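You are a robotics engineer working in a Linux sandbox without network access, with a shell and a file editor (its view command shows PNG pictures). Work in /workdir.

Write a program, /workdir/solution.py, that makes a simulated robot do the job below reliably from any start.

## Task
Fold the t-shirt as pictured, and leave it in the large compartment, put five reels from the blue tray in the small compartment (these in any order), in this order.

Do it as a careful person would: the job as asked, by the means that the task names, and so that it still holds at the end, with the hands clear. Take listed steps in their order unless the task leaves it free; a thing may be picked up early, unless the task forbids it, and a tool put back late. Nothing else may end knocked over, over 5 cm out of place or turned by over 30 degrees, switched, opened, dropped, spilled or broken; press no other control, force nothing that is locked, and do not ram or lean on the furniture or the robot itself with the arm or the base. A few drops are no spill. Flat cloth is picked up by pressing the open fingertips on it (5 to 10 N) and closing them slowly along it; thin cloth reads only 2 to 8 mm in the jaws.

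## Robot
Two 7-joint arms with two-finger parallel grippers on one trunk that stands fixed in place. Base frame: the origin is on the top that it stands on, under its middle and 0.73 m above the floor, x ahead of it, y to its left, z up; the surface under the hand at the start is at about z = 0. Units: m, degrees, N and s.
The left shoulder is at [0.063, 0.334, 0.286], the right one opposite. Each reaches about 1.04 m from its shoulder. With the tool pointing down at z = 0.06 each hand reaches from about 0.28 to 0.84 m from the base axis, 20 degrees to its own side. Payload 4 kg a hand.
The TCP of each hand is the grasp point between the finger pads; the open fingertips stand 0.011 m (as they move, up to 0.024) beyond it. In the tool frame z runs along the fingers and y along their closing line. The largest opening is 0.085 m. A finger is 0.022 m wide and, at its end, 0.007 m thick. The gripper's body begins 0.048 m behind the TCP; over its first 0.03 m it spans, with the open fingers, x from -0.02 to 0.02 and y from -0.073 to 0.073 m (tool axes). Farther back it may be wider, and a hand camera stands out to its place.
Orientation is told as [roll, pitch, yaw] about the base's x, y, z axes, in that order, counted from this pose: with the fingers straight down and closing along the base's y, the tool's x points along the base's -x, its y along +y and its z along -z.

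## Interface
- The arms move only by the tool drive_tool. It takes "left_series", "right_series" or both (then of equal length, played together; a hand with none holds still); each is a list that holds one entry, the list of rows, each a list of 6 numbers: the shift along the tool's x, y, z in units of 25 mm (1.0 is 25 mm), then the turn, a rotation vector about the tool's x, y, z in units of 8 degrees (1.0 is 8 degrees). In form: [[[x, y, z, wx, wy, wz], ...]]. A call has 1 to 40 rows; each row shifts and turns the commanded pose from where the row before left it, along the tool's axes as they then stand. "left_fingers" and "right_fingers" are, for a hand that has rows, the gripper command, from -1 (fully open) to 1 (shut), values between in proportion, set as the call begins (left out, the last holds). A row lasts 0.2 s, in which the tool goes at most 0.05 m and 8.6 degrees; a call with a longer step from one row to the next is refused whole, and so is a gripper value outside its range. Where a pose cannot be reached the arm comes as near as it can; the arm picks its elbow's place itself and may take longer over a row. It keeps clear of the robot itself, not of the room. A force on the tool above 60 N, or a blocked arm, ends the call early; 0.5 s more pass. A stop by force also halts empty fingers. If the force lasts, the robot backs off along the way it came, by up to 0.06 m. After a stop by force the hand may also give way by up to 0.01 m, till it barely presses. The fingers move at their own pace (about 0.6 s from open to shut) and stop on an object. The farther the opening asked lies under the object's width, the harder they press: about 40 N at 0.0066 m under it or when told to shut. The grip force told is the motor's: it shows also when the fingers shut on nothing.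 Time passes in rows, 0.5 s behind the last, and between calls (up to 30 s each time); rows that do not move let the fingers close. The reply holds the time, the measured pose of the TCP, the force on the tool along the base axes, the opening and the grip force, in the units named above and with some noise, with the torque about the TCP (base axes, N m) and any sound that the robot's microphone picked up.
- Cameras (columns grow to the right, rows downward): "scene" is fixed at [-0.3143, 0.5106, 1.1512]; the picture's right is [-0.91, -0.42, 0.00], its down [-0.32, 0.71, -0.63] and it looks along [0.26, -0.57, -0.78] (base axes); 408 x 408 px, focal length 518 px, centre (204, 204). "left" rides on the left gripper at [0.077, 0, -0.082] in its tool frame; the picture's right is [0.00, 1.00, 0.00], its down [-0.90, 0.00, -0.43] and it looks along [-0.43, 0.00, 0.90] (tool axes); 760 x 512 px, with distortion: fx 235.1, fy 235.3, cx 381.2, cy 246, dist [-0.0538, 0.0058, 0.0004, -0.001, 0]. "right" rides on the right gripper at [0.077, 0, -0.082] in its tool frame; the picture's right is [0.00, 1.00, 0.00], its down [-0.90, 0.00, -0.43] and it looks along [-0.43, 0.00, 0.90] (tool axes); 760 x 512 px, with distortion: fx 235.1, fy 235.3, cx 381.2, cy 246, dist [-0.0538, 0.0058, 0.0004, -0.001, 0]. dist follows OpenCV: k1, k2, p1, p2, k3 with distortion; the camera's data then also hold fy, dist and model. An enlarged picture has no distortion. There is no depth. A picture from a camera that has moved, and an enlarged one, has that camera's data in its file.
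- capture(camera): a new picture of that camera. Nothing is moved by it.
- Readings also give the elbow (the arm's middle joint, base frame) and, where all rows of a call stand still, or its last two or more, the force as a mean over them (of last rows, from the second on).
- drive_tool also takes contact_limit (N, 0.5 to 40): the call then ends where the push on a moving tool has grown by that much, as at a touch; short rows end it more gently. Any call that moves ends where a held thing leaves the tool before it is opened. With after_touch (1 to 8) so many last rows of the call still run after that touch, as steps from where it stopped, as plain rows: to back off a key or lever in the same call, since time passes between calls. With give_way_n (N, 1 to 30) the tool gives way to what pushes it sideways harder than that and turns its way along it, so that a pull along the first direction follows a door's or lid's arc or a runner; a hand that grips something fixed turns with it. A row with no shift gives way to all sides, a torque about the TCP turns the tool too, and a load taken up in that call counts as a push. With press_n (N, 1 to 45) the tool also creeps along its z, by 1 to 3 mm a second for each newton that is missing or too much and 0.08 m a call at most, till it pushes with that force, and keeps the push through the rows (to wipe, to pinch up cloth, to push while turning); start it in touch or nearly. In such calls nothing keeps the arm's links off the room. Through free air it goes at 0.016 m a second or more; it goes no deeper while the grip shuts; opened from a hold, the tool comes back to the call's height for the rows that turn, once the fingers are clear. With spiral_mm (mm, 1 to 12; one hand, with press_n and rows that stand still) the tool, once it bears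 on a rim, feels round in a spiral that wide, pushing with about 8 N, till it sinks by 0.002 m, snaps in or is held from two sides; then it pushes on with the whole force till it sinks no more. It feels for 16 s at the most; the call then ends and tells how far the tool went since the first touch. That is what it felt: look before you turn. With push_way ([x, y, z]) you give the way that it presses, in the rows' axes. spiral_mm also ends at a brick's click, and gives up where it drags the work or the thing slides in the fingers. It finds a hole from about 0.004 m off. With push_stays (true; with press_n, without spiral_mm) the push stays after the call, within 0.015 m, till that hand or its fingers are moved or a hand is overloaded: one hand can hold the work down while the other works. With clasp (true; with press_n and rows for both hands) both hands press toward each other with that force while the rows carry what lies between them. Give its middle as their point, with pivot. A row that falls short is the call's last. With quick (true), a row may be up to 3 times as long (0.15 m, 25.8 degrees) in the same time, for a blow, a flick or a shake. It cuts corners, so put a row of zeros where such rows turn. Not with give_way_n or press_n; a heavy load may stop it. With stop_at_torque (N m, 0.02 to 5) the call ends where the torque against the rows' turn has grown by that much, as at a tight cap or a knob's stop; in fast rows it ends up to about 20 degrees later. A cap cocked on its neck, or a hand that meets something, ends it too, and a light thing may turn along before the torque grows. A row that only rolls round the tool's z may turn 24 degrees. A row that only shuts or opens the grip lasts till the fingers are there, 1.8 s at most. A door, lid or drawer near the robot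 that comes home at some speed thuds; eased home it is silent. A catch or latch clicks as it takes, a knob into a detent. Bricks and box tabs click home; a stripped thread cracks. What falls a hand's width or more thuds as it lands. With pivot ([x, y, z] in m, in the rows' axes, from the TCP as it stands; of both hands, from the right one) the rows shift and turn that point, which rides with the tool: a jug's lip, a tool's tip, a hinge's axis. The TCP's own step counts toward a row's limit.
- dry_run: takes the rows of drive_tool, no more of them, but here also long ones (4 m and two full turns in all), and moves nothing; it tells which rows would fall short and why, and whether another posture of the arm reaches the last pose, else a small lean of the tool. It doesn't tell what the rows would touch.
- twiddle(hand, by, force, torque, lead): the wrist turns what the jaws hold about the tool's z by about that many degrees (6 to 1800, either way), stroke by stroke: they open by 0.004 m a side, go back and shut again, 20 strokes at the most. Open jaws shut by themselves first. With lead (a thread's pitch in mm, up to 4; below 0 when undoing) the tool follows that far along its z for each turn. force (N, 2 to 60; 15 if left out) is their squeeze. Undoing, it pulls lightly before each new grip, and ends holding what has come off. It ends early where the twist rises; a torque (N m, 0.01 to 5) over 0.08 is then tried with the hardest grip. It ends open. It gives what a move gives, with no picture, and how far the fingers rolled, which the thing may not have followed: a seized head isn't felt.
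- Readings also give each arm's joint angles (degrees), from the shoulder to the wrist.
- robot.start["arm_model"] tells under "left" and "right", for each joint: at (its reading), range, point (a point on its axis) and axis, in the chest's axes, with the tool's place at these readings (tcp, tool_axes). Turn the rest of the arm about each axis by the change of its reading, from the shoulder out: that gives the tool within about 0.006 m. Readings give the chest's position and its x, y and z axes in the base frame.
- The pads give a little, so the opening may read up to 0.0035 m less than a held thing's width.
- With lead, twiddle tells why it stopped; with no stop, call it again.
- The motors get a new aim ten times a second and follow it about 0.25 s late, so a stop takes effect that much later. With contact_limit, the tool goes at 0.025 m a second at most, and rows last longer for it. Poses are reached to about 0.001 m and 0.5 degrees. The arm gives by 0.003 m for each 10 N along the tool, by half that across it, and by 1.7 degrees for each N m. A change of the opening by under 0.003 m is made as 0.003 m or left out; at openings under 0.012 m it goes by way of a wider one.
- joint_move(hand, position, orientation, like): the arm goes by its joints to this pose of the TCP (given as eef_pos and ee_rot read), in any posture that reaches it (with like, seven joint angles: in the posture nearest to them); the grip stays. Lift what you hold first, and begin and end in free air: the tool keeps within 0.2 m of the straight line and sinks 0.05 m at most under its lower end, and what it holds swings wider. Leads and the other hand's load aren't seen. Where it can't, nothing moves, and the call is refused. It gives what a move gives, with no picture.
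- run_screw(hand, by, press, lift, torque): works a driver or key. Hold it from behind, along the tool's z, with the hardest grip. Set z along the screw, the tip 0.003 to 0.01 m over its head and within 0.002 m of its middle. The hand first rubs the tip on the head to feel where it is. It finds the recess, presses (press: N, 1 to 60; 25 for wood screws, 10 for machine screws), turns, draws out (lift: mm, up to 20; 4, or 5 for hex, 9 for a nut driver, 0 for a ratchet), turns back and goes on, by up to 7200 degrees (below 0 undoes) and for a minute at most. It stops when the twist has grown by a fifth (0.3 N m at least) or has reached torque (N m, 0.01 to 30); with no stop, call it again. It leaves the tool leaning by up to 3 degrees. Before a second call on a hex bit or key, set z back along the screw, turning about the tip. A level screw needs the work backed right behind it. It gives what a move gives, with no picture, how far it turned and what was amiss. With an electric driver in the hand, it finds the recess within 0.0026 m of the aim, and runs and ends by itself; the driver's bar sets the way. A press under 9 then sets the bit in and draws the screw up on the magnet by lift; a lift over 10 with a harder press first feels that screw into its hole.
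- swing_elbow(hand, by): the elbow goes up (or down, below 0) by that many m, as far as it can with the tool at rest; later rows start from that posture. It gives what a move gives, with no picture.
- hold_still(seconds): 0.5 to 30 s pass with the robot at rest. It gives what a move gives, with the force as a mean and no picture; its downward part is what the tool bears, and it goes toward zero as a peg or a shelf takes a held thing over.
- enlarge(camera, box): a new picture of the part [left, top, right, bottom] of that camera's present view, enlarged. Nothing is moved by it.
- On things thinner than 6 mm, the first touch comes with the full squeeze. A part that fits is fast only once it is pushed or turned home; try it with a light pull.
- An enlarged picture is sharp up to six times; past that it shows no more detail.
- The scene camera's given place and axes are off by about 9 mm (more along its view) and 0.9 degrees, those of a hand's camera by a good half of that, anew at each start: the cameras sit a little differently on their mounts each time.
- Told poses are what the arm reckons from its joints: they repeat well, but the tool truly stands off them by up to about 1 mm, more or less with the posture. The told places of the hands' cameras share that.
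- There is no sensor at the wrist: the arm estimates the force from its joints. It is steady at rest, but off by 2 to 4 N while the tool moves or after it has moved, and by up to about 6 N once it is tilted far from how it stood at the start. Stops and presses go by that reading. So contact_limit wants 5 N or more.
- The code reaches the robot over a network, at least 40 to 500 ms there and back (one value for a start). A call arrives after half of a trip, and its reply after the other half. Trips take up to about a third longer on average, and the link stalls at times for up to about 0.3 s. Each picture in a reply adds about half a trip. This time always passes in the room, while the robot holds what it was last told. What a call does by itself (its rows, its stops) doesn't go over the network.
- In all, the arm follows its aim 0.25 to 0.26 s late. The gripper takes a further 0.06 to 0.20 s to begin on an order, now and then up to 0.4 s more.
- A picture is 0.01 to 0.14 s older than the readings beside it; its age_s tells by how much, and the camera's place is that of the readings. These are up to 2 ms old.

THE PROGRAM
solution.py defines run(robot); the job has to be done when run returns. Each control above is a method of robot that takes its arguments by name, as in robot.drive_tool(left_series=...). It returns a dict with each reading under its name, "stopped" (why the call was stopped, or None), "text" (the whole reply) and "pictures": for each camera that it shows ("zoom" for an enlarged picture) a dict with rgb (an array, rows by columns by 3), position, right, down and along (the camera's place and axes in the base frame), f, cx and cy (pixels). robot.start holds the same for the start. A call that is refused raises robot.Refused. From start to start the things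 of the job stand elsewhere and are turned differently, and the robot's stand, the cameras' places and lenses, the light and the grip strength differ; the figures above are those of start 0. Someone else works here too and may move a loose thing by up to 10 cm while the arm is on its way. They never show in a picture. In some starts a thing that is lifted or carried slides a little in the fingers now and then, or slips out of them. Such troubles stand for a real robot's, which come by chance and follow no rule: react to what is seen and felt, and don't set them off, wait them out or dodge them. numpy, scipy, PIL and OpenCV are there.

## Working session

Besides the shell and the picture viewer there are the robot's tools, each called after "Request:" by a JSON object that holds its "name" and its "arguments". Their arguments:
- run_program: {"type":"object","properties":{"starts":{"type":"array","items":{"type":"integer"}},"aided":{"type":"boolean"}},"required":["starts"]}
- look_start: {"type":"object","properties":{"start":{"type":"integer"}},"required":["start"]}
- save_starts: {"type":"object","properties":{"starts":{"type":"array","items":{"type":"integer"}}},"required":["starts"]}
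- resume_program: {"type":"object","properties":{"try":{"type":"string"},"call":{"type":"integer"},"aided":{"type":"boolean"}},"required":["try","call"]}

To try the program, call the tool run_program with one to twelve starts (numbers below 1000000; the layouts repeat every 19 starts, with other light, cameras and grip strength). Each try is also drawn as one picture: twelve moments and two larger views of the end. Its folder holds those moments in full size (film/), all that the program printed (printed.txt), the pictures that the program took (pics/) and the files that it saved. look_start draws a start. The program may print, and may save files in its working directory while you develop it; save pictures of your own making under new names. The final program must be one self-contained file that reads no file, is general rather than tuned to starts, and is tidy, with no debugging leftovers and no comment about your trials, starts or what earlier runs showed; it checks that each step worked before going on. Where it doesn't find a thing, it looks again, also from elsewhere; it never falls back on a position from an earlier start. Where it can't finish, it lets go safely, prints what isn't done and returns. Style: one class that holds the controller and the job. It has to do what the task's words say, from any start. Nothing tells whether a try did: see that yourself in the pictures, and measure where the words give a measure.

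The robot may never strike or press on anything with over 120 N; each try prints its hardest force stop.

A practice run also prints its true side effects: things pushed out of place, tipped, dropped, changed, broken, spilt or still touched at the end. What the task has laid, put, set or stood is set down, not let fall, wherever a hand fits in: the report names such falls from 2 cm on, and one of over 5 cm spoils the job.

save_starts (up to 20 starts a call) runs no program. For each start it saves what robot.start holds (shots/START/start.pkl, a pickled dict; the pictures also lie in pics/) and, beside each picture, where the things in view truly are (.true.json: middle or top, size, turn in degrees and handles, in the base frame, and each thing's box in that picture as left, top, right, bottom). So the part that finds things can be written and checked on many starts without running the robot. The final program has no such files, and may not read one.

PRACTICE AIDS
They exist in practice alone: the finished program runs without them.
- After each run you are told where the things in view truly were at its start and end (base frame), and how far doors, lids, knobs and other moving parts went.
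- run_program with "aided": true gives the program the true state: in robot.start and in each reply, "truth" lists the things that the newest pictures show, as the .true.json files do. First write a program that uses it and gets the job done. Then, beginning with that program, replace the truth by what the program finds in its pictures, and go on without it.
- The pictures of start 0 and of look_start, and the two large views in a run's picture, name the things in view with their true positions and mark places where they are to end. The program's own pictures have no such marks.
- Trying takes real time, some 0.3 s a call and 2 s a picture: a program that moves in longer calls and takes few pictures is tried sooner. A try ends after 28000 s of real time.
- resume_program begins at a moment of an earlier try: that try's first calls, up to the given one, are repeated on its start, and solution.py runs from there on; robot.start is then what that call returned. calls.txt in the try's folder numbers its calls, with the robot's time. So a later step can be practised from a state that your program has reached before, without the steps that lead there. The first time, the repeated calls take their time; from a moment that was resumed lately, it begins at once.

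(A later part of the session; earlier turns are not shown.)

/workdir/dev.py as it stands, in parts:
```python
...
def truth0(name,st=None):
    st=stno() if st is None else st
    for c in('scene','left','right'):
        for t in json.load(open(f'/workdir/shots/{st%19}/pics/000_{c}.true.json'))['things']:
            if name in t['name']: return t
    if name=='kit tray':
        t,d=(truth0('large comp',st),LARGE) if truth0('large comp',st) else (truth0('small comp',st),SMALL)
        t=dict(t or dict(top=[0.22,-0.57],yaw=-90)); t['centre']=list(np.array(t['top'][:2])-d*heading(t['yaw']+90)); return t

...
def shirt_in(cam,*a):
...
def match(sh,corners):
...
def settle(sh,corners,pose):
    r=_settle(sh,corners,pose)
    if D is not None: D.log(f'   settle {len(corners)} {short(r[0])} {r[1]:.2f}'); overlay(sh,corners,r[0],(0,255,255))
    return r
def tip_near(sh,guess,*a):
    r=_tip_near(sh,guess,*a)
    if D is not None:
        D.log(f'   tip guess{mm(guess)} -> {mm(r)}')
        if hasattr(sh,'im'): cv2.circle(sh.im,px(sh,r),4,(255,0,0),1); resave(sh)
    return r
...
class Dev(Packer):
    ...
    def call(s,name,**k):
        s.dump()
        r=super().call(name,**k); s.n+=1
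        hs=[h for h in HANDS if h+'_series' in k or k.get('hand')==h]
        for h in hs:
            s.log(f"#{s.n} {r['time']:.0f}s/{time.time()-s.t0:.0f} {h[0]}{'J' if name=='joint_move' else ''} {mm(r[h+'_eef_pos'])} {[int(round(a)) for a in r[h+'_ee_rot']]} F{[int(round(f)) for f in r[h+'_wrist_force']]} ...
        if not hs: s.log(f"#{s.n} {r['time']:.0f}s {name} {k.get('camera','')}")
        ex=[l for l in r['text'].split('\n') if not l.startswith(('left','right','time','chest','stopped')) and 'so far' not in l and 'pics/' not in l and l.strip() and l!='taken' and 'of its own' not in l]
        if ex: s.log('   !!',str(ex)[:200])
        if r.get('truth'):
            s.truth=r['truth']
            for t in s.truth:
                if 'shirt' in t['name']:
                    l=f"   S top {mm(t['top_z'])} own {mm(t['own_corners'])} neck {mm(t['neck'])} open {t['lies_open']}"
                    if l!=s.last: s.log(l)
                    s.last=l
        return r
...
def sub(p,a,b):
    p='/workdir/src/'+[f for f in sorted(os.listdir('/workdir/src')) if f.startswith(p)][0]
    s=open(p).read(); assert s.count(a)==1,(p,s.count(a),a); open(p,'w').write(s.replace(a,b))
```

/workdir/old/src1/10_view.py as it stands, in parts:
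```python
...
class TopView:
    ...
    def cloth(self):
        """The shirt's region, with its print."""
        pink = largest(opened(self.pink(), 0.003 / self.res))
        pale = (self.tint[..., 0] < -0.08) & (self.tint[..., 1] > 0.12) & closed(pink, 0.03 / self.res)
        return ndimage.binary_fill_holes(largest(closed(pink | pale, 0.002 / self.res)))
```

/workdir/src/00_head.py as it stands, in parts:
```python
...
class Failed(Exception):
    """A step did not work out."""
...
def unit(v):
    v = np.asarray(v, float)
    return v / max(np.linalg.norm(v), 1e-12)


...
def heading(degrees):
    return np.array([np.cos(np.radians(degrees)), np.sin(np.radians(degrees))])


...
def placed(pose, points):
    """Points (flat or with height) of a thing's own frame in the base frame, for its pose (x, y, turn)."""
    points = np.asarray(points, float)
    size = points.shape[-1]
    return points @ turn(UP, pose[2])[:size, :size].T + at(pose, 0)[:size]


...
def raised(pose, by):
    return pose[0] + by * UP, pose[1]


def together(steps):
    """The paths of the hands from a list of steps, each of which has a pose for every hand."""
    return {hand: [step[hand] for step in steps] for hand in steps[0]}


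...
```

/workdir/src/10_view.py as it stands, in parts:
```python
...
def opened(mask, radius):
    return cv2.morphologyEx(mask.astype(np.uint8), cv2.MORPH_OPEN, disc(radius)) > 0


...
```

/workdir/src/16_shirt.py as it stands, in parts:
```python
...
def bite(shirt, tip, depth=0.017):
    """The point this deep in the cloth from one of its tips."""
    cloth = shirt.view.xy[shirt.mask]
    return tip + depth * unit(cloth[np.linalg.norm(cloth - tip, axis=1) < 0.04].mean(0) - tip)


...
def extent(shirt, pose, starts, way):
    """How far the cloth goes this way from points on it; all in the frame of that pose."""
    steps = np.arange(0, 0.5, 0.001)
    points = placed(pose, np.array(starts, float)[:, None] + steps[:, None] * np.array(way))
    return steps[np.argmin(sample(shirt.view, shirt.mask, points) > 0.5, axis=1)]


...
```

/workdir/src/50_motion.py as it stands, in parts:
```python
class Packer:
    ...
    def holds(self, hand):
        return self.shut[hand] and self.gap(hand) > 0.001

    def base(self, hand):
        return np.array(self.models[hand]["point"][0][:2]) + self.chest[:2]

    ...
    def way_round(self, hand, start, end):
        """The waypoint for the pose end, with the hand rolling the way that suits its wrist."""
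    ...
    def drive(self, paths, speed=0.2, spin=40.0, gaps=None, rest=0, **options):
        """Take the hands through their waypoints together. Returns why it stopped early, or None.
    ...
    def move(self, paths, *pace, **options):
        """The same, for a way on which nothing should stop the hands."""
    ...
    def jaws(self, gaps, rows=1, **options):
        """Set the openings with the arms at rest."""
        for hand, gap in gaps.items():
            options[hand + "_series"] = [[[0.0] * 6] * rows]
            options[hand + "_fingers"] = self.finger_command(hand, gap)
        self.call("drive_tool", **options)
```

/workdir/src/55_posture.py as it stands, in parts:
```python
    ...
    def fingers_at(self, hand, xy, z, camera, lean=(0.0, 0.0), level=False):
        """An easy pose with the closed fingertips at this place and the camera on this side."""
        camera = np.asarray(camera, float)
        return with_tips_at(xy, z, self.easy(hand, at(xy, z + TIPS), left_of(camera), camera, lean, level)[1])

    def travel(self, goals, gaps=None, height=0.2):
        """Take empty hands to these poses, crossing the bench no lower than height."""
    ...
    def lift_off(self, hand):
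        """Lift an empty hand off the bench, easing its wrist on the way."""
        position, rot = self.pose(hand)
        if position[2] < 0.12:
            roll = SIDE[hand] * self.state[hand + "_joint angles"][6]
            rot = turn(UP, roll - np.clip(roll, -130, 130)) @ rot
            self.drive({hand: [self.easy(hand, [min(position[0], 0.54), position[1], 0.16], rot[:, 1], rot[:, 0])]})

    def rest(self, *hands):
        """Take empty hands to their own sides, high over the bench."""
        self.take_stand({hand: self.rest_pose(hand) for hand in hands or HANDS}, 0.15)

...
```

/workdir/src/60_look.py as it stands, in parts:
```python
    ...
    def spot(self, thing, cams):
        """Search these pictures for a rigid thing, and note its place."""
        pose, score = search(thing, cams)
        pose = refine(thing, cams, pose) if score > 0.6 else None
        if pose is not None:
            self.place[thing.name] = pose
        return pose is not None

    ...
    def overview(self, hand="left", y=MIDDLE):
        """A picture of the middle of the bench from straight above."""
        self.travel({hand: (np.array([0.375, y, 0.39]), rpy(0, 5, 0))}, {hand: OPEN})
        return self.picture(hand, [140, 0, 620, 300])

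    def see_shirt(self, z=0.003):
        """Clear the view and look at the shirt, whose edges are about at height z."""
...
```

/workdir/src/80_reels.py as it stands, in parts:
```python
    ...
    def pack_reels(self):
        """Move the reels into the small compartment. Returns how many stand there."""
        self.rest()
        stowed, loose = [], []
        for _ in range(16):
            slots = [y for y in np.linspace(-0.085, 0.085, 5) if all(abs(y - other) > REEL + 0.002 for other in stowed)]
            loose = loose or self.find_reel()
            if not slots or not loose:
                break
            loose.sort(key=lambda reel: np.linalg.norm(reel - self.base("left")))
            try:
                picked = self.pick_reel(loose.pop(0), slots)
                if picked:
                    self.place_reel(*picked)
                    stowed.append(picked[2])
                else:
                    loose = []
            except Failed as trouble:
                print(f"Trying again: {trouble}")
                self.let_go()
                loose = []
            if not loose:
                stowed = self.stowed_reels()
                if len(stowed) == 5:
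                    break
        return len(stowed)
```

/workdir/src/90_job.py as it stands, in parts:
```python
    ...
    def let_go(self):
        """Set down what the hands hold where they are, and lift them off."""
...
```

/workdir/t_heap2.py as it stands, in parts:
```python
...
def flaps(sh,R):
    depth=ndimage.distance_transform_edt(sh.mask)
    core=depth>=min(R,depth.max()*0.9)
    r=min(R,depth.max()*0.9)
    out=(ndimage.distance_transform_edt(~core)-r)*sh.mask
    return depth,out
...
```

View /workdir/w/m.png

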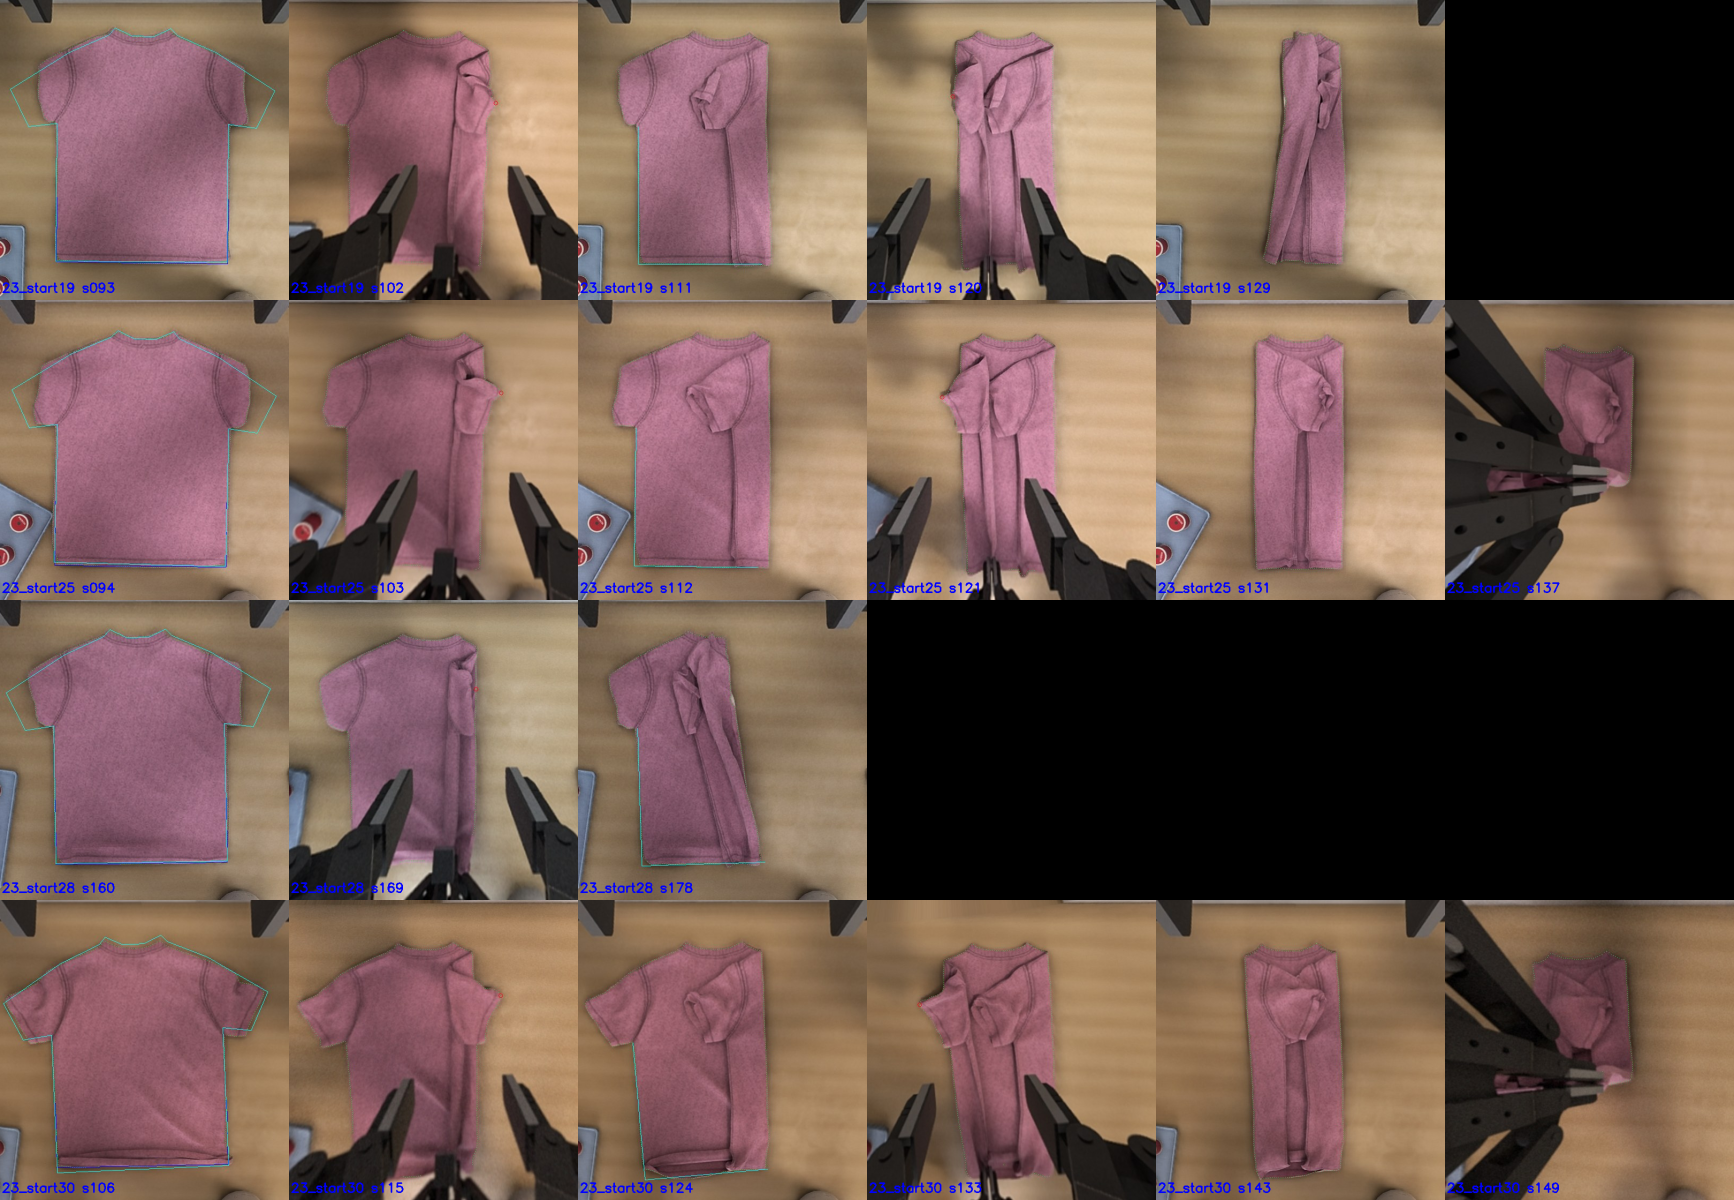

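```bash
cd /workdir && cat > src/70_spread.py <<'EOF'
    # ------------------------------------------------------------ taking hold of cloth

    def touch_down(self, goals):
        """Lower the fingertips to these poses, or only till they bear on thick cloth."""
        for _ in goals:
            if not self.drive({hand: [goal] for hand, goal in goals.items()}, 0.05, contact_limit=20):
                return
            for hand in goals:
                push = self.state[hand + "_wrist_force"][2]
                if push > 15:
                    goals[hand] = raised(self.pose(hand), 0.0002 * (push - 10))
        self.drive({hand: [goal] for hand, goal in goals.items()}, 0.02)

    def pinch(self, grips, gap=0.032, height=0.1):
        """Press the open fingertips on the cloth and close them; the grips have the tips on the bench."""
        self.travel({hand: raised(grip, 0.03) for hand, grip in grips.items()}, dict.fromkeys(grips, gap), height)
        for clearance in (0.0005, -0.001, -0.002):
            self.touch_down({hand: raised(grip, clearance + np.abs(grip[1][2, :2]) @ (0.008, 0.4 * gap))
                             for hand, grip in grips.items()})
            self.jaws(dict.fromkeys(grips, 0))
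            grips = {hand: grip for hand, grip in grips.items() if not self.holds(hand)}
            if not grips:
                return
            self.move({hand: [raised(grip, 0.03)] for hand, grip in grips.items()}, 0.1)
            self.jaws(dict.fromkeys(grips, gap))
        self.check_hold(grips)

    def check_hold(self, hands):
        for hand in hands:
            if not self.holds(hand):
                raise Failed(f"the {hand} hand has no hold of the cloth")

    def carry(self, steps, speed=0.2, spin=40.0, **options):
        """Take cloth through these steps."""
        self.move(together(steps), speed, spin, **options)
        self.check_hold(steps[0])

    def release(self, hands, stroke=(0.0, 0.0), gaps=(0.04, 0.04)):
        """Let cloth go, stroking its edge down along the way; the jaws open to the first gap, then to the second."""
        self.jaws(dict.fromkeys(hands, gaps[0]))
        self.move({hand: [self.pose(hand)[0] + at(stroke, 0.004), self.pose(hand)[0] + at(1.1 * np.array(stroke), 0.07)]
                   for hand in hands}, 0.12, gaps=dict.fromkeys(hands, gaps[1]))

    def facing(self, x, z, half, lean=0.0):
        """Both hands over the middle of the bench, so far to either side, with their cameras inward."""
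        return {hand: self.fingers_at(hand, (x, MIDDLE + s * half), z, (0, -s), (lean, 0.0)) for hand, s in SIDE.items()}

    def straight_up(self, z):
        return {hand: self.fingers_at(hand, self.tips(hand)[:2], z, self.pose(hand)[1][:2, 0]) for hand in HANDS}

    def span(self):
        return np.linalg.norm(self.tips("left") - self.tips("right"))

    # ------------------------------------------------------------ spreading the shirt

    def draw_out(self, hand):
        """Let the shirt hang from one hand, and lay it out along the wall as a rope."""
        s = SIDE[hand]
        start = -0.22 if hand == "left" else 0.04

        def step(x, along, z):
            return {hand: self.fingers_at(hand, (x, start + s * along), z, (0, -s))}
        x, y, z = self.tips(hand)
        lifted = self.way_round(hand, self.pose(hand), step(x, max(s * (y - start), 0.0), max(z, 0.3))[hand])
        self.carry([{hand: lifted}, step(0.47, 0.0, 0.54)], 0.28, 50, rest=2)
        self.carry([step(0.5, 0.35, 0.16), step(0.5, 0.55, 0.02)], 0.28, 50)

    def first_hold(self, shirt, way=None, hand="left"):
        """Take the shirt at its end that lies this way, or else at its largest flap. Returns the hand."""
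        depth = ndimage.distance_transform_edt(shirt.mask) * shirt.view.res
        inner = depth > 0.013
        points = shirt.view.xy[inner]
        worth = flaps(depth, shirt.view.res)[inner] if way is None else points @ way
        worth -= np.abs((np.abs(own(self.place["kit tray"], points)) - TRAY[:2]).max(1)) < 0.035
        for post, room in [(reel, 0.07) for reel in self.reels] + [((0, 0), 0.13), (self.base("right"), 0.13)]:
            worth -= np.linalg.norm(points - post, axis=1) < room
        worth -= points[:, 0] > 0.565
        x, y = points[np.argmax(worth)]
        hand = "right" if y < -0.34 else "left" if y > 0.08 else hand
        if hand == "right":
            self.rest()
        self.pinch({hand: self.fingers_at(hand, (min(x, 0.565), y), 0.0, (0, -SIDE[hand]), level=True)}, 0.04, 0.18)
        return hand

    def tip_grip(self, hand, shirt, tip):
        x, y = bite(shirt, tip)
        return self.fingers_at(hand, (min(x, 0.568), y), 0.0, (0, -SIDE[hand]), level=True)

    def shake_out(self, hand):
        """Hang the shirt from one lowest point after another, till the hands hold two far corners."""
        for turns in range(5):
            other = HANDS[1 - HANDS.index(hand)]
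            self.draw_out(hand)
            rope = shirt_in(self.overview(other))
            if rope is None:
                raise Failed("the shirt is out of sight")
            distances = np.linalg.norm(rope.border - self.tips(hand)[:2], axis=1)
            if distances.max() < 0.435 - 0.02 * max(turns - 1, 0):
                self.release([hand])
                self.rest(hand)
            self.pinch({other: self.tip_grip(other, rope, rope.border[np.argmax(distances)])}, 0.036)
            if self.holds(hand):
                return self.lay_between()
            hand = other
        raise Failed("the shirt does not unfold")

    def lay_between(self):
        """Lift the shirt between both hands, and lay what hangs from them toward the robot."""
        half = min(self.span() + 0.01, 0.46) / 2
        way = [self.facing(x, z, half) for x, z in ((0.38, 0.41), (0.235, 0.385), (0.48, 0.08), (0.56, 0.016))]
        self.carry([self.straight_up(0.2)] + way, 0.23)
        self.release(HANDS)

    def lay_by_sleeves(self, shirt, pose, side):
        """Take both sleeves, one of which lies free on this side of the shirt, and lay it with its hem free."""
        free, other = placed(pose, (SLEEVE_TIP[0], side * SLEEVE_TIP[1])), placed(pose, (0.355, -side * 0.19))
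        free = tip_near(shirt, free, unit(free - placed(pose, (0.27, 0.0))), 0.05)
        tips = sorted([free, tip_near(shirt, other, unit(other - free), 0.12)], key=lambda tip: -tip[1])
        self.rest()
        self.pinch({hand: self.tip_grip(hand, shirt, tip) for hand, tip in zip(HANDS, tips)}, 0.036)
        self.lay_between()

    def lay_by_hem(self, shirt, pose):
        """Hang the shirt from its hem's corners, and lay it with the collar toward the wall."""
        grips = {}
        for hand, s in SIDE.items():
            along, inward = heading(pose[2]), heading(pose[2] - s * 90)
            corner = tip_near(shirt, placed(pose, (0.0, s * HEM_HALF)), -along - inward, 0.035)
            grips[hand] = self.fingers_at(hand, corner + 0.01 * along + 0.015 * inward, 0.0, inward, level=True)
        self.rest()
        self.pinch(grips)
        half = min(self.span(), 0.292) / 2
        self.carry([self.straight_up(0.13)] + [self.facing(x, z, half, lean) for x, z, lean in (
            (0.41, 0.465, 0.0), (0.595, 0.44, 0.45), (0.595, 0.4, 0.45), (0.525, 0.33, 0.3), (0.37, 0.18, 0.0))], 0.22)
        self.carry([self.facing(x, z, half) for x, z in ((0.26, 0.08), (0.188, 0.018))])
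        self.release(HANDS)

    @staticmethod
    def lies_flat(shirt, pose):
        """Whether the shirt lies spread out, with room to fold it. Its cuffs may be tucked under."""
        pose, share = settle(shirt, WHOLE, pose)
        pattern = np.array(WHOLE, np.float32)
        beyond = max(-cv2.pointPolygonTest(pattern, point, True) for point in own(pose, shirt.border).tolist())
        sleeves = min(extent(shirt, pose, [(0.31, 0.0)], (0, s))[0] for s in (1, -1))
        return (share > 0.65 and beyond < 0.02 and sleeves > 0.17
                and 0.14 < pose[0] < 0.185 and abs(pose[1] - MIDDLE) < 0.03 and abs(pose[2]) < 7)

    def spread(self, fresh):
        """Work the shirt till it lies flat and face down; one that is not fresh is shaken out first. Returns its pose.

        A shake-out leaves a sleeve free, a lay by the sleeves frees the hem, a lay by the hem spreads it.
        The shirt keeps its face as long as the left hand takes its left side.
        """
        left_to_try = {"sleeves", "hem", "fold"} if fresh else set()
        while self.state["time"] < PATIENCE:
            shirt = self.see_shirt()
            pose, share = match(shirt, HEM)
            hem_free = share > 0.68 and shirt.area > 0.075 and abs(pose[2]) < 75
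            face_up = hem_free and print_share(shirt, pose, 0.2, 0.35) > 0.4
            if hem_free and not face_up and "fold" in left_to_try and self.lies_flat(shirt, pose):
                return settle(shirt, WHOLE, pose)[0]
            fits = {side: match(shirt, corners) for side, corners in SHOULDERS.items()}
            side = max(fits, key=lambda s: fits[s][1])
            corners = placed(pose, HEM[1:3])
            try:
                if "sleeves" in left_to_try and fits[side][1] > 0.75 and abs(fits[side][0][2]) > 90:
                    left_to_try.remove("sleeves")
                    self.lay_by_sleeves(shirt, fits[side][0], side)
                elif ("hem" in left_to_try and hem_free and not face_up
                      and np.all((corners > (0.22, -0.42)) & (corners < (0.595, 0.12)))):
                    left_to_try.remove("hem")
                    self.lay_by_hem(shirt, pose)
                else:
                    left_to_try = {"sleeves", "hem", "fold"}
                    if face_up:
                        self.shake_out(self.first_hold(shirt, heading(pose[2] + 150), "right"))
                    else:
                        self.shake_out(self.first_hold(shirt, None if fresh and shirt.area < 0.05 else heading(150)))
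            except Failed as trouble:
                self.recover(trouble)
        raise Failed("the shirt would not lie flat")

    def put_down_cloth(self):
        """After a miss or a slip: lay down what the hands still hold."""
        holding = [hand for hand in HANDS if self.holds(hand)]
        empty = [hand for hand in HANDS if hand not in holding]
        if empty:
            self.jaws({hand: max(self.gap(hand), 0.04) for hand in empty})
        for hand in empty:
            self.lift_off(hand)
        if max((self.tips(hand)[2] for hand in holding), default=0.0) > 0.06:
            if empty:
                self.rest(*empty)
                self.draw_out(holding[0])
            else:
                self.drive({hand: [raised(self.pose(hand), 0.04 - self.tips(hand)[2])] for hand in HANDS})
        if holding:
            self.release(holding)

    def recover(self, trouble):
        """Go on after a step with the cloth that did not work out."""
        print(f"Trying again: {trouble}")
        for _ in range(3):
            try:
                return self.put_down_cloth()
            except Failed:
                continue
        self.let_go()

EOF
python - <<'EOF'
from dev import sub
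sub('16','''                           middle=view.xy[mask].mean(0), pale=opened(pale, 2))''','''                           middle=view.xy[mask].mean(0), area=mask.sum() * view.res ** 2, pale=opened(pale, 2))''')
sub('16','''def print_share(''','''def flaps(depth, res):
    """How much cloth stands out from the bulk of a heap around each place, given the depth inside its border."""
    radius = min(0.06, 0.8 * depth.max())
    out = np.maximum(ndimage.distance_transform_edt(depth < radius) * res - radius, 0) * (depth > 0)
    return ndimage.gaussian_filter(out, 0.02 / res)


def print_share(''')
sub('55','0.2 if hand == "left" else -0.55','0.28 if hand == "left" else -0.55')
# folding
sub('75','''        self.pinch({near: self.fingers_at(near, spot(0.018, 0.152), 0.0, ahead, (-0.28 if side < 0 else -0.15, 0), True),
                    far: self.fingers_at(far, spot(0.325, 0.152), 0.0, ahead, level=True)}, 0.028)
        arcs = {near: self.arc(near, spot(0.018, 0.038 + 2 * extra), 0.014, 0.85),
                far: self.arc(far, spot(0.325, 0.052 + 2 * extra), 0.016, 0.85)}
        self.move(arcs, 0.12)
        self.check_hold(HANDS)
        self.release([far], 0.008 * inward)''','''        fx, fy, fend = self.far_grip
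        self.pinch({near: self.fingers_at(near, spot(0.018, 0.152), 0.0, ahead, (-0.28 if side < 0 else -0.15, 0), True),
                    far: self.fingers_at(far, spot(fx, fy), 0.0, ahead, level=True)}, 0.028)
        arcs = {near: self.arc(near, spot(0.018, 0.038 + 2 * extra), 0.014, 0.85),
                far: self.arc(far, spot(fx, fend + 2 * extra), 0.016, 0.85)}
        self.move(arcs, 0.12)
        self.check_hold(HANDS)
        self.release([far], 0.008 * inward, (0.02, 0.024))''')
sub('75','''        if side * own(pose, tip)[1] < crease + 0.012:
            return self.release([near], 0.018 * inward)
        point = tip + 0.008 * inward - 0.006 * ahead
''','''        overhang = side * own(pose, tip)[1] - crease
        if overhang < 0.01:
            return self.release([near], 0.018 * inward, (0.02, 0.024))
        point = tip + min(0.008, overhang - 0.017) * inward - 0.006 * ahead
''')
sub('75','''        self.release(HANDS, 0.018 * inward)
''','''        self.release(HANDS, 0.018 * inward, (0.02, 0.024))

    far_grip = (0.325, 0.152, 0.052)
''')
sub('75','''        across = np.linspace(0.04, 0.064, 7)
        neck = 0.3 + np.mean([extent(shirt, pose, np.c_[0 * across + 0.3, s * across], (1, 0)).max() for s in (1, -1)])
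        left, right = (np.median(extent(shirt, pose, [(neck - d, 0.0) for d in (0.04, 0.06, 0.08)], (0, s)))
                       for s in (1, -1))
        if not LENGTH - 0.09 < neck < LENGTH + 0.01 or abs(left - right) > 0.04:
            raise Failed("the strip has moved away")
        end = np.r_[placed(pose, (neck - 0.034, (left - right) / 2)), pose[2]]
''','''        neck = 0.3 + extent(shirt, pose, [(0.3, -y) for y in np.linspace(0.04, 0.064, 7)], (1, 0)).max()
        if not LENGTH - 0.09 < neck < LENGTH + 0.01:
            raise Failed("the strip has moved away")
        end = np.r_[placed(pose, (neck - 0.034, 0.0)), pose[2]]
''')
sub('75','''        self.release(HANDS, 0.016 * heading(pose[2]))''','''        self.release(HANDS, 0.028 * heading(pose[2]), (0.022, 0.045))''')
sub('75','''        self.release(HANDS, 0.02 * heading(tray[2]), 0.025)''','''        self.release(HANDS, 0.026 * heading(tray[2]), (0.025, 0.04))''')
sub('75','''        while True:
            pose = self.spread()
            last = self.state["time"] > 0.75 * PATIENCE
''','''        for attempt in count():
            pose = self.spread(attempt == 0)
            last = self.state["time"] > PATIENCE - 380
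''')
sub('75','''                    self.release([hand], gap=0.04)''','''                    self.release([hand])''')
sub('75','''                    hand = self.first_hold(shirt)''','''                    hand = self.first_hold(shirt, heading(150))''')
sub('00','''from types import SimpleNamespace''','''from itertools import count
from types import SimpleNamespace''')
EOF
grep -n 'count' src/*.py; cat fake.py t_fake2.py
```

```text
src/00_head.py:2:from itertools import count
src/10_view.py:23:    count, labels, stats, _ = cv2.connectedComponentsWithStats(mask.astype(np.uint8))
src/10_view.py:24:    return labels == 1 + np.argmax(stats[1:, cv2.CC_STAT_AREA]) if count > 1 else mask.astype(bool)
src/14_find.py:42:        total, count = 0.0, 0.0
src/14_find.py:47:            total, count = total + np.nansum(values, -1), count + np.isfinite(values).sum(-1)
src/14_find.py:48:        score += total / (count + 0.1 * len(spots)) / len(thing.spots)
src/16_shirt.py:42:        count = max(int(np.linalg.norm(b - a) / 0.005), 1)
src/16_shirt.py:43:        points += [a + (b - a) * (k + 0.5) / count for k in range(count)]
src/16_shirt.py:44:        normals += [left_of(unit(b - a))] * count
src/16_shirt.py:72:        counts, x, y = np.histogram2d(*spots.T, bins=(100, 150), range=((-0.1, 0.7), (-0.75, 0.45)))
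src/16_shirt.py:73:        counts = ndimage.gaussian_filter(counts, 0.8)
src/16_shirt.py:74:        a, b = np.unravel_index(np.argmax(counts), counts.shape)
src/16_shirt.py:75:        votes.append((counts[a, b], np.r_[placed((x[a] + 0.004, y[b] + 0.004, angle), -middle), angle]))
src/50_motion.py:114:        count = int(np.ceil(max(t.sum() for t in times.values()) / 0.2))
src/50_motion.py:118:            marks = np.interp(np.linspace(0, ends[-1], count + 1), ends, np.arange(len(ends)))
src/50_motion.py:128:        for first in range(0, count + rest, 40):
src/75_fold.py:142:        for attempt in count():
src/90_job.py:34:        count = self.pack_reels()
src/90_job.py:35:        if count < 5:
src/90_job.py:36:            raise Failed(f"only {count} of them are there")
"""kinematic stand-in for the robot: finds Python errors and poses out of reach"""
import os; os.chdir('/workdir/w')
import sys; sys.path.insert(0,'/workdir')
import dev
from dev import *
class Fake:
    class Refused(Exception): pass
    def __init__(s,st=0):
        z=pickle.load(open(f'/workdir/shots/{st}/start.pkl','rb')); s.start=z; s.z={k:v for k,v in z.items() if k not in('pictures','arm_model')}; s.P=Packer(s); s.z['text']=''; s.z['stopped']=None
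        s.pose={h:s.P.pose(h) for h in HANDS}; s.held=0.003; s.blank=dict(z['pictures']['left']); s.notes=[]; s.over={}
    def ik(s,h,pos,rot):
        q=np.array(s.z[h+'_joint angles'],float)
        for _ in range(8):
            tcp,axes,points,hinges=s.P.forward(h,q); e=np.r_[pos-tcp,0.3*rotvec(rot@axes.T)]
            if np.linalg.norm(e)<0.0005: break
            J=np.vstack([np.cross(hinges,tcp-points).T,0.3*hinges.T]); I=J.T@np.linalg.inv(J@J.T+1e-4*np.eye(6))
            q=q+np.clip(np.degrees(I@e),-25,25)
        s.z[h+'_joint angles']=q.tolist()
        for j,lim in enumerate([160,115,75,143.5,160,116.5,163]):
            if abs(q[j])>lim and abs(q[j])>abs(s.over.get((h,j),0)): s.over[h,j]=q[j]
        if q[1]<-12: s.over[h,1]=min(q[1],s.over.get((h,1),0))
        return np.linalg.norm(e)
    def put(s,h,p,r):
        s.pose[h]=(p,r); s.z[h+'_eef_pos']=p.tolist(); s.z[h+'_ee_rot']=Rotation.from_matrix(r@DOWN).as_euler('xyz',degrees=True).tolist()
    def drive_tool(s,**k):
        worst={}; n=0; near=9; s.over={}
        series={h:k[h+'_series'][0] for h in HANDS if h+'_series' in k}
        n=len(list(series.values())[0]); assert 1<=n<=40 and all(len(v)==n for v in series.values())
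        for i in range(n):
            for h,rows in series.items():
                row=np.array(rows[i]); p,r=s.pose[h]; lim=3 if k.get('quick') else 1
                if np.linalg.norm(row[:3])*0.025>0.05*lim+1e-6 or np.linalg.norm(row[3:])*8>8.6*lim: raise s.Refused('long row')
                p=p+r@row[:3]*0.025; r=r@Rotation.from_rotvec(row[3:]*8,degrees=True).as_matrix(); s.put(h,p,r)
                worst[h]=max(worst.get(h,0),s.ik(h,p,r))
            pts={h:np.array([s.pose[h][0]+s.pose[h][1]@c for c in([0,0,-0.06],[0.077,0,-0.082],[0,0,-0.15],[0,0,-0.23],[0,0,-0.31])]) for h in HANDS}
            near=min(near,np.linalg.norm(pts['left'][:,None]-pts['right'],axis=2).min())
        for h in series:
            if h+'_fingers' in k:
                g=(1-k[h+'_fingers'])/2*OPEN; s.z[h+'_finger_gap']=max(g,s.held)
        s.z['time']+=0.2*n+0.7
        s.z['text']='\n'.join([f'SHORT {h} {w:.3f}' for h,w in worst.items() if w>0.005]+([f'NEAR {near:.3f}'] if near<0.1 else [])+[f'SHORT {h} q{j+1}={v:.0f}' for (h,j),v in s.over.items()])
        return dict(s.z)
    def joint_move(s,hand,position,orientation,like):
        s.z[hand+'_joint angles']=like; r=rpy(*orientation)
        for _ in range(3): s.ik(hand,np.array(position),r)
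        s.put(hand,np.array(position),r); s.z["time"]+=3; s.over={}; s.z["text"]=""; return dict(s.z)
    def swing_elbow(s,hand,by):
        q=np.array(s.z[hand+'_joint angles'])
        for _ in range(200):
            if abs(q[2])<28: break
            tcp,axes,points,hinges=s.P.forward(hand,q); J=np.vstack([np.cross(hinges,tcp-points).T,0.3*hinges.T]); n=np.linalg.svd(J)[2][-1]
            s.z[hand+'_joint angles']=(q-n*np.sign(n[2]*q[2])*2).tolist(); s.ik(hand,*s.pose[hand]); q=np.array(s.z[hand+'_joint angles'])
        return dict(s.z)
    def hold_still(s,seconds): return dict(s.z)
    def capture(s,camera): return dict(pictures={camera:s.blank},text='')
    def enlarge(s,camera,box): return dict(pictures={'zoom':s.blank},text='')
def make(st=0):
    f=Fake(st); s=Dev(f); s.mounts={h:np.zeros(6) for h in HANDS}; s.wood={h:np.zeros(2) for h in HANDS}
    for n,key in(('leaflet','leaflet'),('kit tray','kit tray')):
        t=truth0(n,st); a=(t['yaw']+180)%180-90; c=np.array(t['centre'][:2])-(0.0965*heading(a) if n=='leaflet' else 0); s.place[key]=np.r_[c,a]
    dev.refine=lambda thing,cams,pose:pose
    s.travel({h:s.rest_pose(h) for h in HANDS},dict.fromkeys(HANDS,OPEN),0.35); s.rest()
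    return f,s
def drawn(poly,pose,pale=None):
    """a shirt seen as this polygon"""
    view=SimpleNamespace(res=0.001,corner=np.array([WALL,0.42])); x,y=np.meshgrid(np.arange(WALL,0,-0.001),np.arange(0.42,-0.75,-0.001),indexing='ij')
    rgb=np.full(x.shape+(3,),(200,160,100),np.uint8); cv2.fillPoly(rgb,[((view.corner-placed(pose,poly))[:,::-1]*1000).round().astype(np.int32)],(220,130,170))
    view.rgb=rgb; view.xy=np.dstack([x,y]); view.seen=np.ones(x.shape,bool); view.light=rgb.mean(-1).astype(np.float32); view.tint=chroma(rgb,1.2)-chroma(rgb,1.2)[0,0]
    old=dev.top_view; dev.top_view=lambda *a:view
    try: return dev._shirt_in(None)
    finally: dev.top_view=old
def script(*shirts):
    q=list(shirts); dev.shirt_in=lambda *a:q.pop(0) if len(q)>1 else q[0]
def report(s,tag=''):
    L=open('log.txt').read().split('\n'); out=[]
    for i,l in enumerate(L):
        if 'SHORT' in l or 'NEAR' in l or 'FAILED' in l or 'Error' in l or 'File "built"' in l:
            out.append(([m for m in L[:i] if m.startswith('>')] or [''])[-1][:40]+' | '+L[i-1][:70]+' | '+l[:150])
    print(tag,f"{s.state['time']:.0f}s",*out[:12],sep='\n  ' if out else ' ')
from fake import *
rect=lambda l,w:[(0,w/2),(l,w/2),(l,-w/2),(0,-w/2)]
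P=np.array([0.162,MIDDLE,0.0])
def case(tag,g,*shirts):
    f,s=make(0); s.home=dict(s.place); script(*shirts); s.go(lambda:g(s)); report(s,tag)
heap=drawn([(0.1*np.cos(a),0.11*np.sin(a)) for a in np.arange(0,6.28,0.5)],(0.19,-0.16,0))
ropeL=drawn(rect(0.4,0.1),(0.49,-0.07,90)); ropeR=drawn(rect(0.46,0.1),(0.49,-0.51,90))
case('shake',lambda s:s.shake_out(heap),ropeL,ropeR)
ropeL2=drawn(rect(0.47,0.1),(0.49,-0.14,90))
case('shake1',lambda s:s.shake_out(heap),ropeL2)
f1=drawn(WHOLE,(0.2,-0.15,8))
case('hem',lambda s:s.lay_by_hem(f1,np.array([0.2,-0.15,8])),f1)
f2=drawn(WHOLE,(0.6,-0.15,170))
case('sleeves',lambda s:(s.take_sleeves(f2,np.array([0.6,-0.15,170]),1),s.lay_between()),f2)
for p in((0.26,-0.145,-3),(0.16,-0.15,3),(0.15,-0.16,-4),(0.405,-0.025,-90),(0.3,-0.2,30),(0.3,-0.1,-40)):
    f1=drawn(WHOLE,p); case(f'hem {p}',lambda s:(s.overview(),s.lay_by_hem(f1,np.array(p)),s.see_shirt()),f1)
f1=drawn(WHOLE,(0.26,-0.15,0)); old=dev.print_share; dev.print_share=lambda *a:1
case('swap',lambda s:(s.lay_by_hem(f1,np.array((0.26,-0.15,0))),s.see_shirt()),f1); dev.print_share=old
flat=drawn(WHOLE,P)
a=drawn(LEFT_HALF+[(0.42,-0.09),(0.36,-0.09),(0.32,-0.135),(0.27,-0.09),(0,-0.09)][0:0]+[(0.42,-0.09),(0,-0.09)],P)
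b=drawn([(0,0.09),(0.27,0.09),(0.32,0.135),(0.36,0.09),(0.43,0.09),(0.43,-0.09),(0,-0.09)],P)
strip=drawn(rect(0.43,0.18),P); pk=drawn(rect(0.215,0.18),(0.39,MIDDLE,0))
case('sides',lambda s:s.fold_sides(P),drawn(LEFT_HALF+[(0.42,-0.09),(0.36,-0.09),(0.32,-0.135),(0.27,-0.09),(0,-0.09)],P),a,b,strip)
def fh(s):
    p=s.fold_hem(oblong(strip,P,0.425)); print(s.flaws(p)); s.turn_into_tray(p); s.rest(); s.slide_tray(np.array([0.37, MIDDLE - 0.005, 0.0])); script(drawn(rect(0.215,0.18),(0.3,MIDDLE,0))); print(s.inspect()); s.log('> clear'); s.clear_middle()
case('fold hem',fh,strip,pk)
case('spread',lambda s:print(s.spread()),flat)
```

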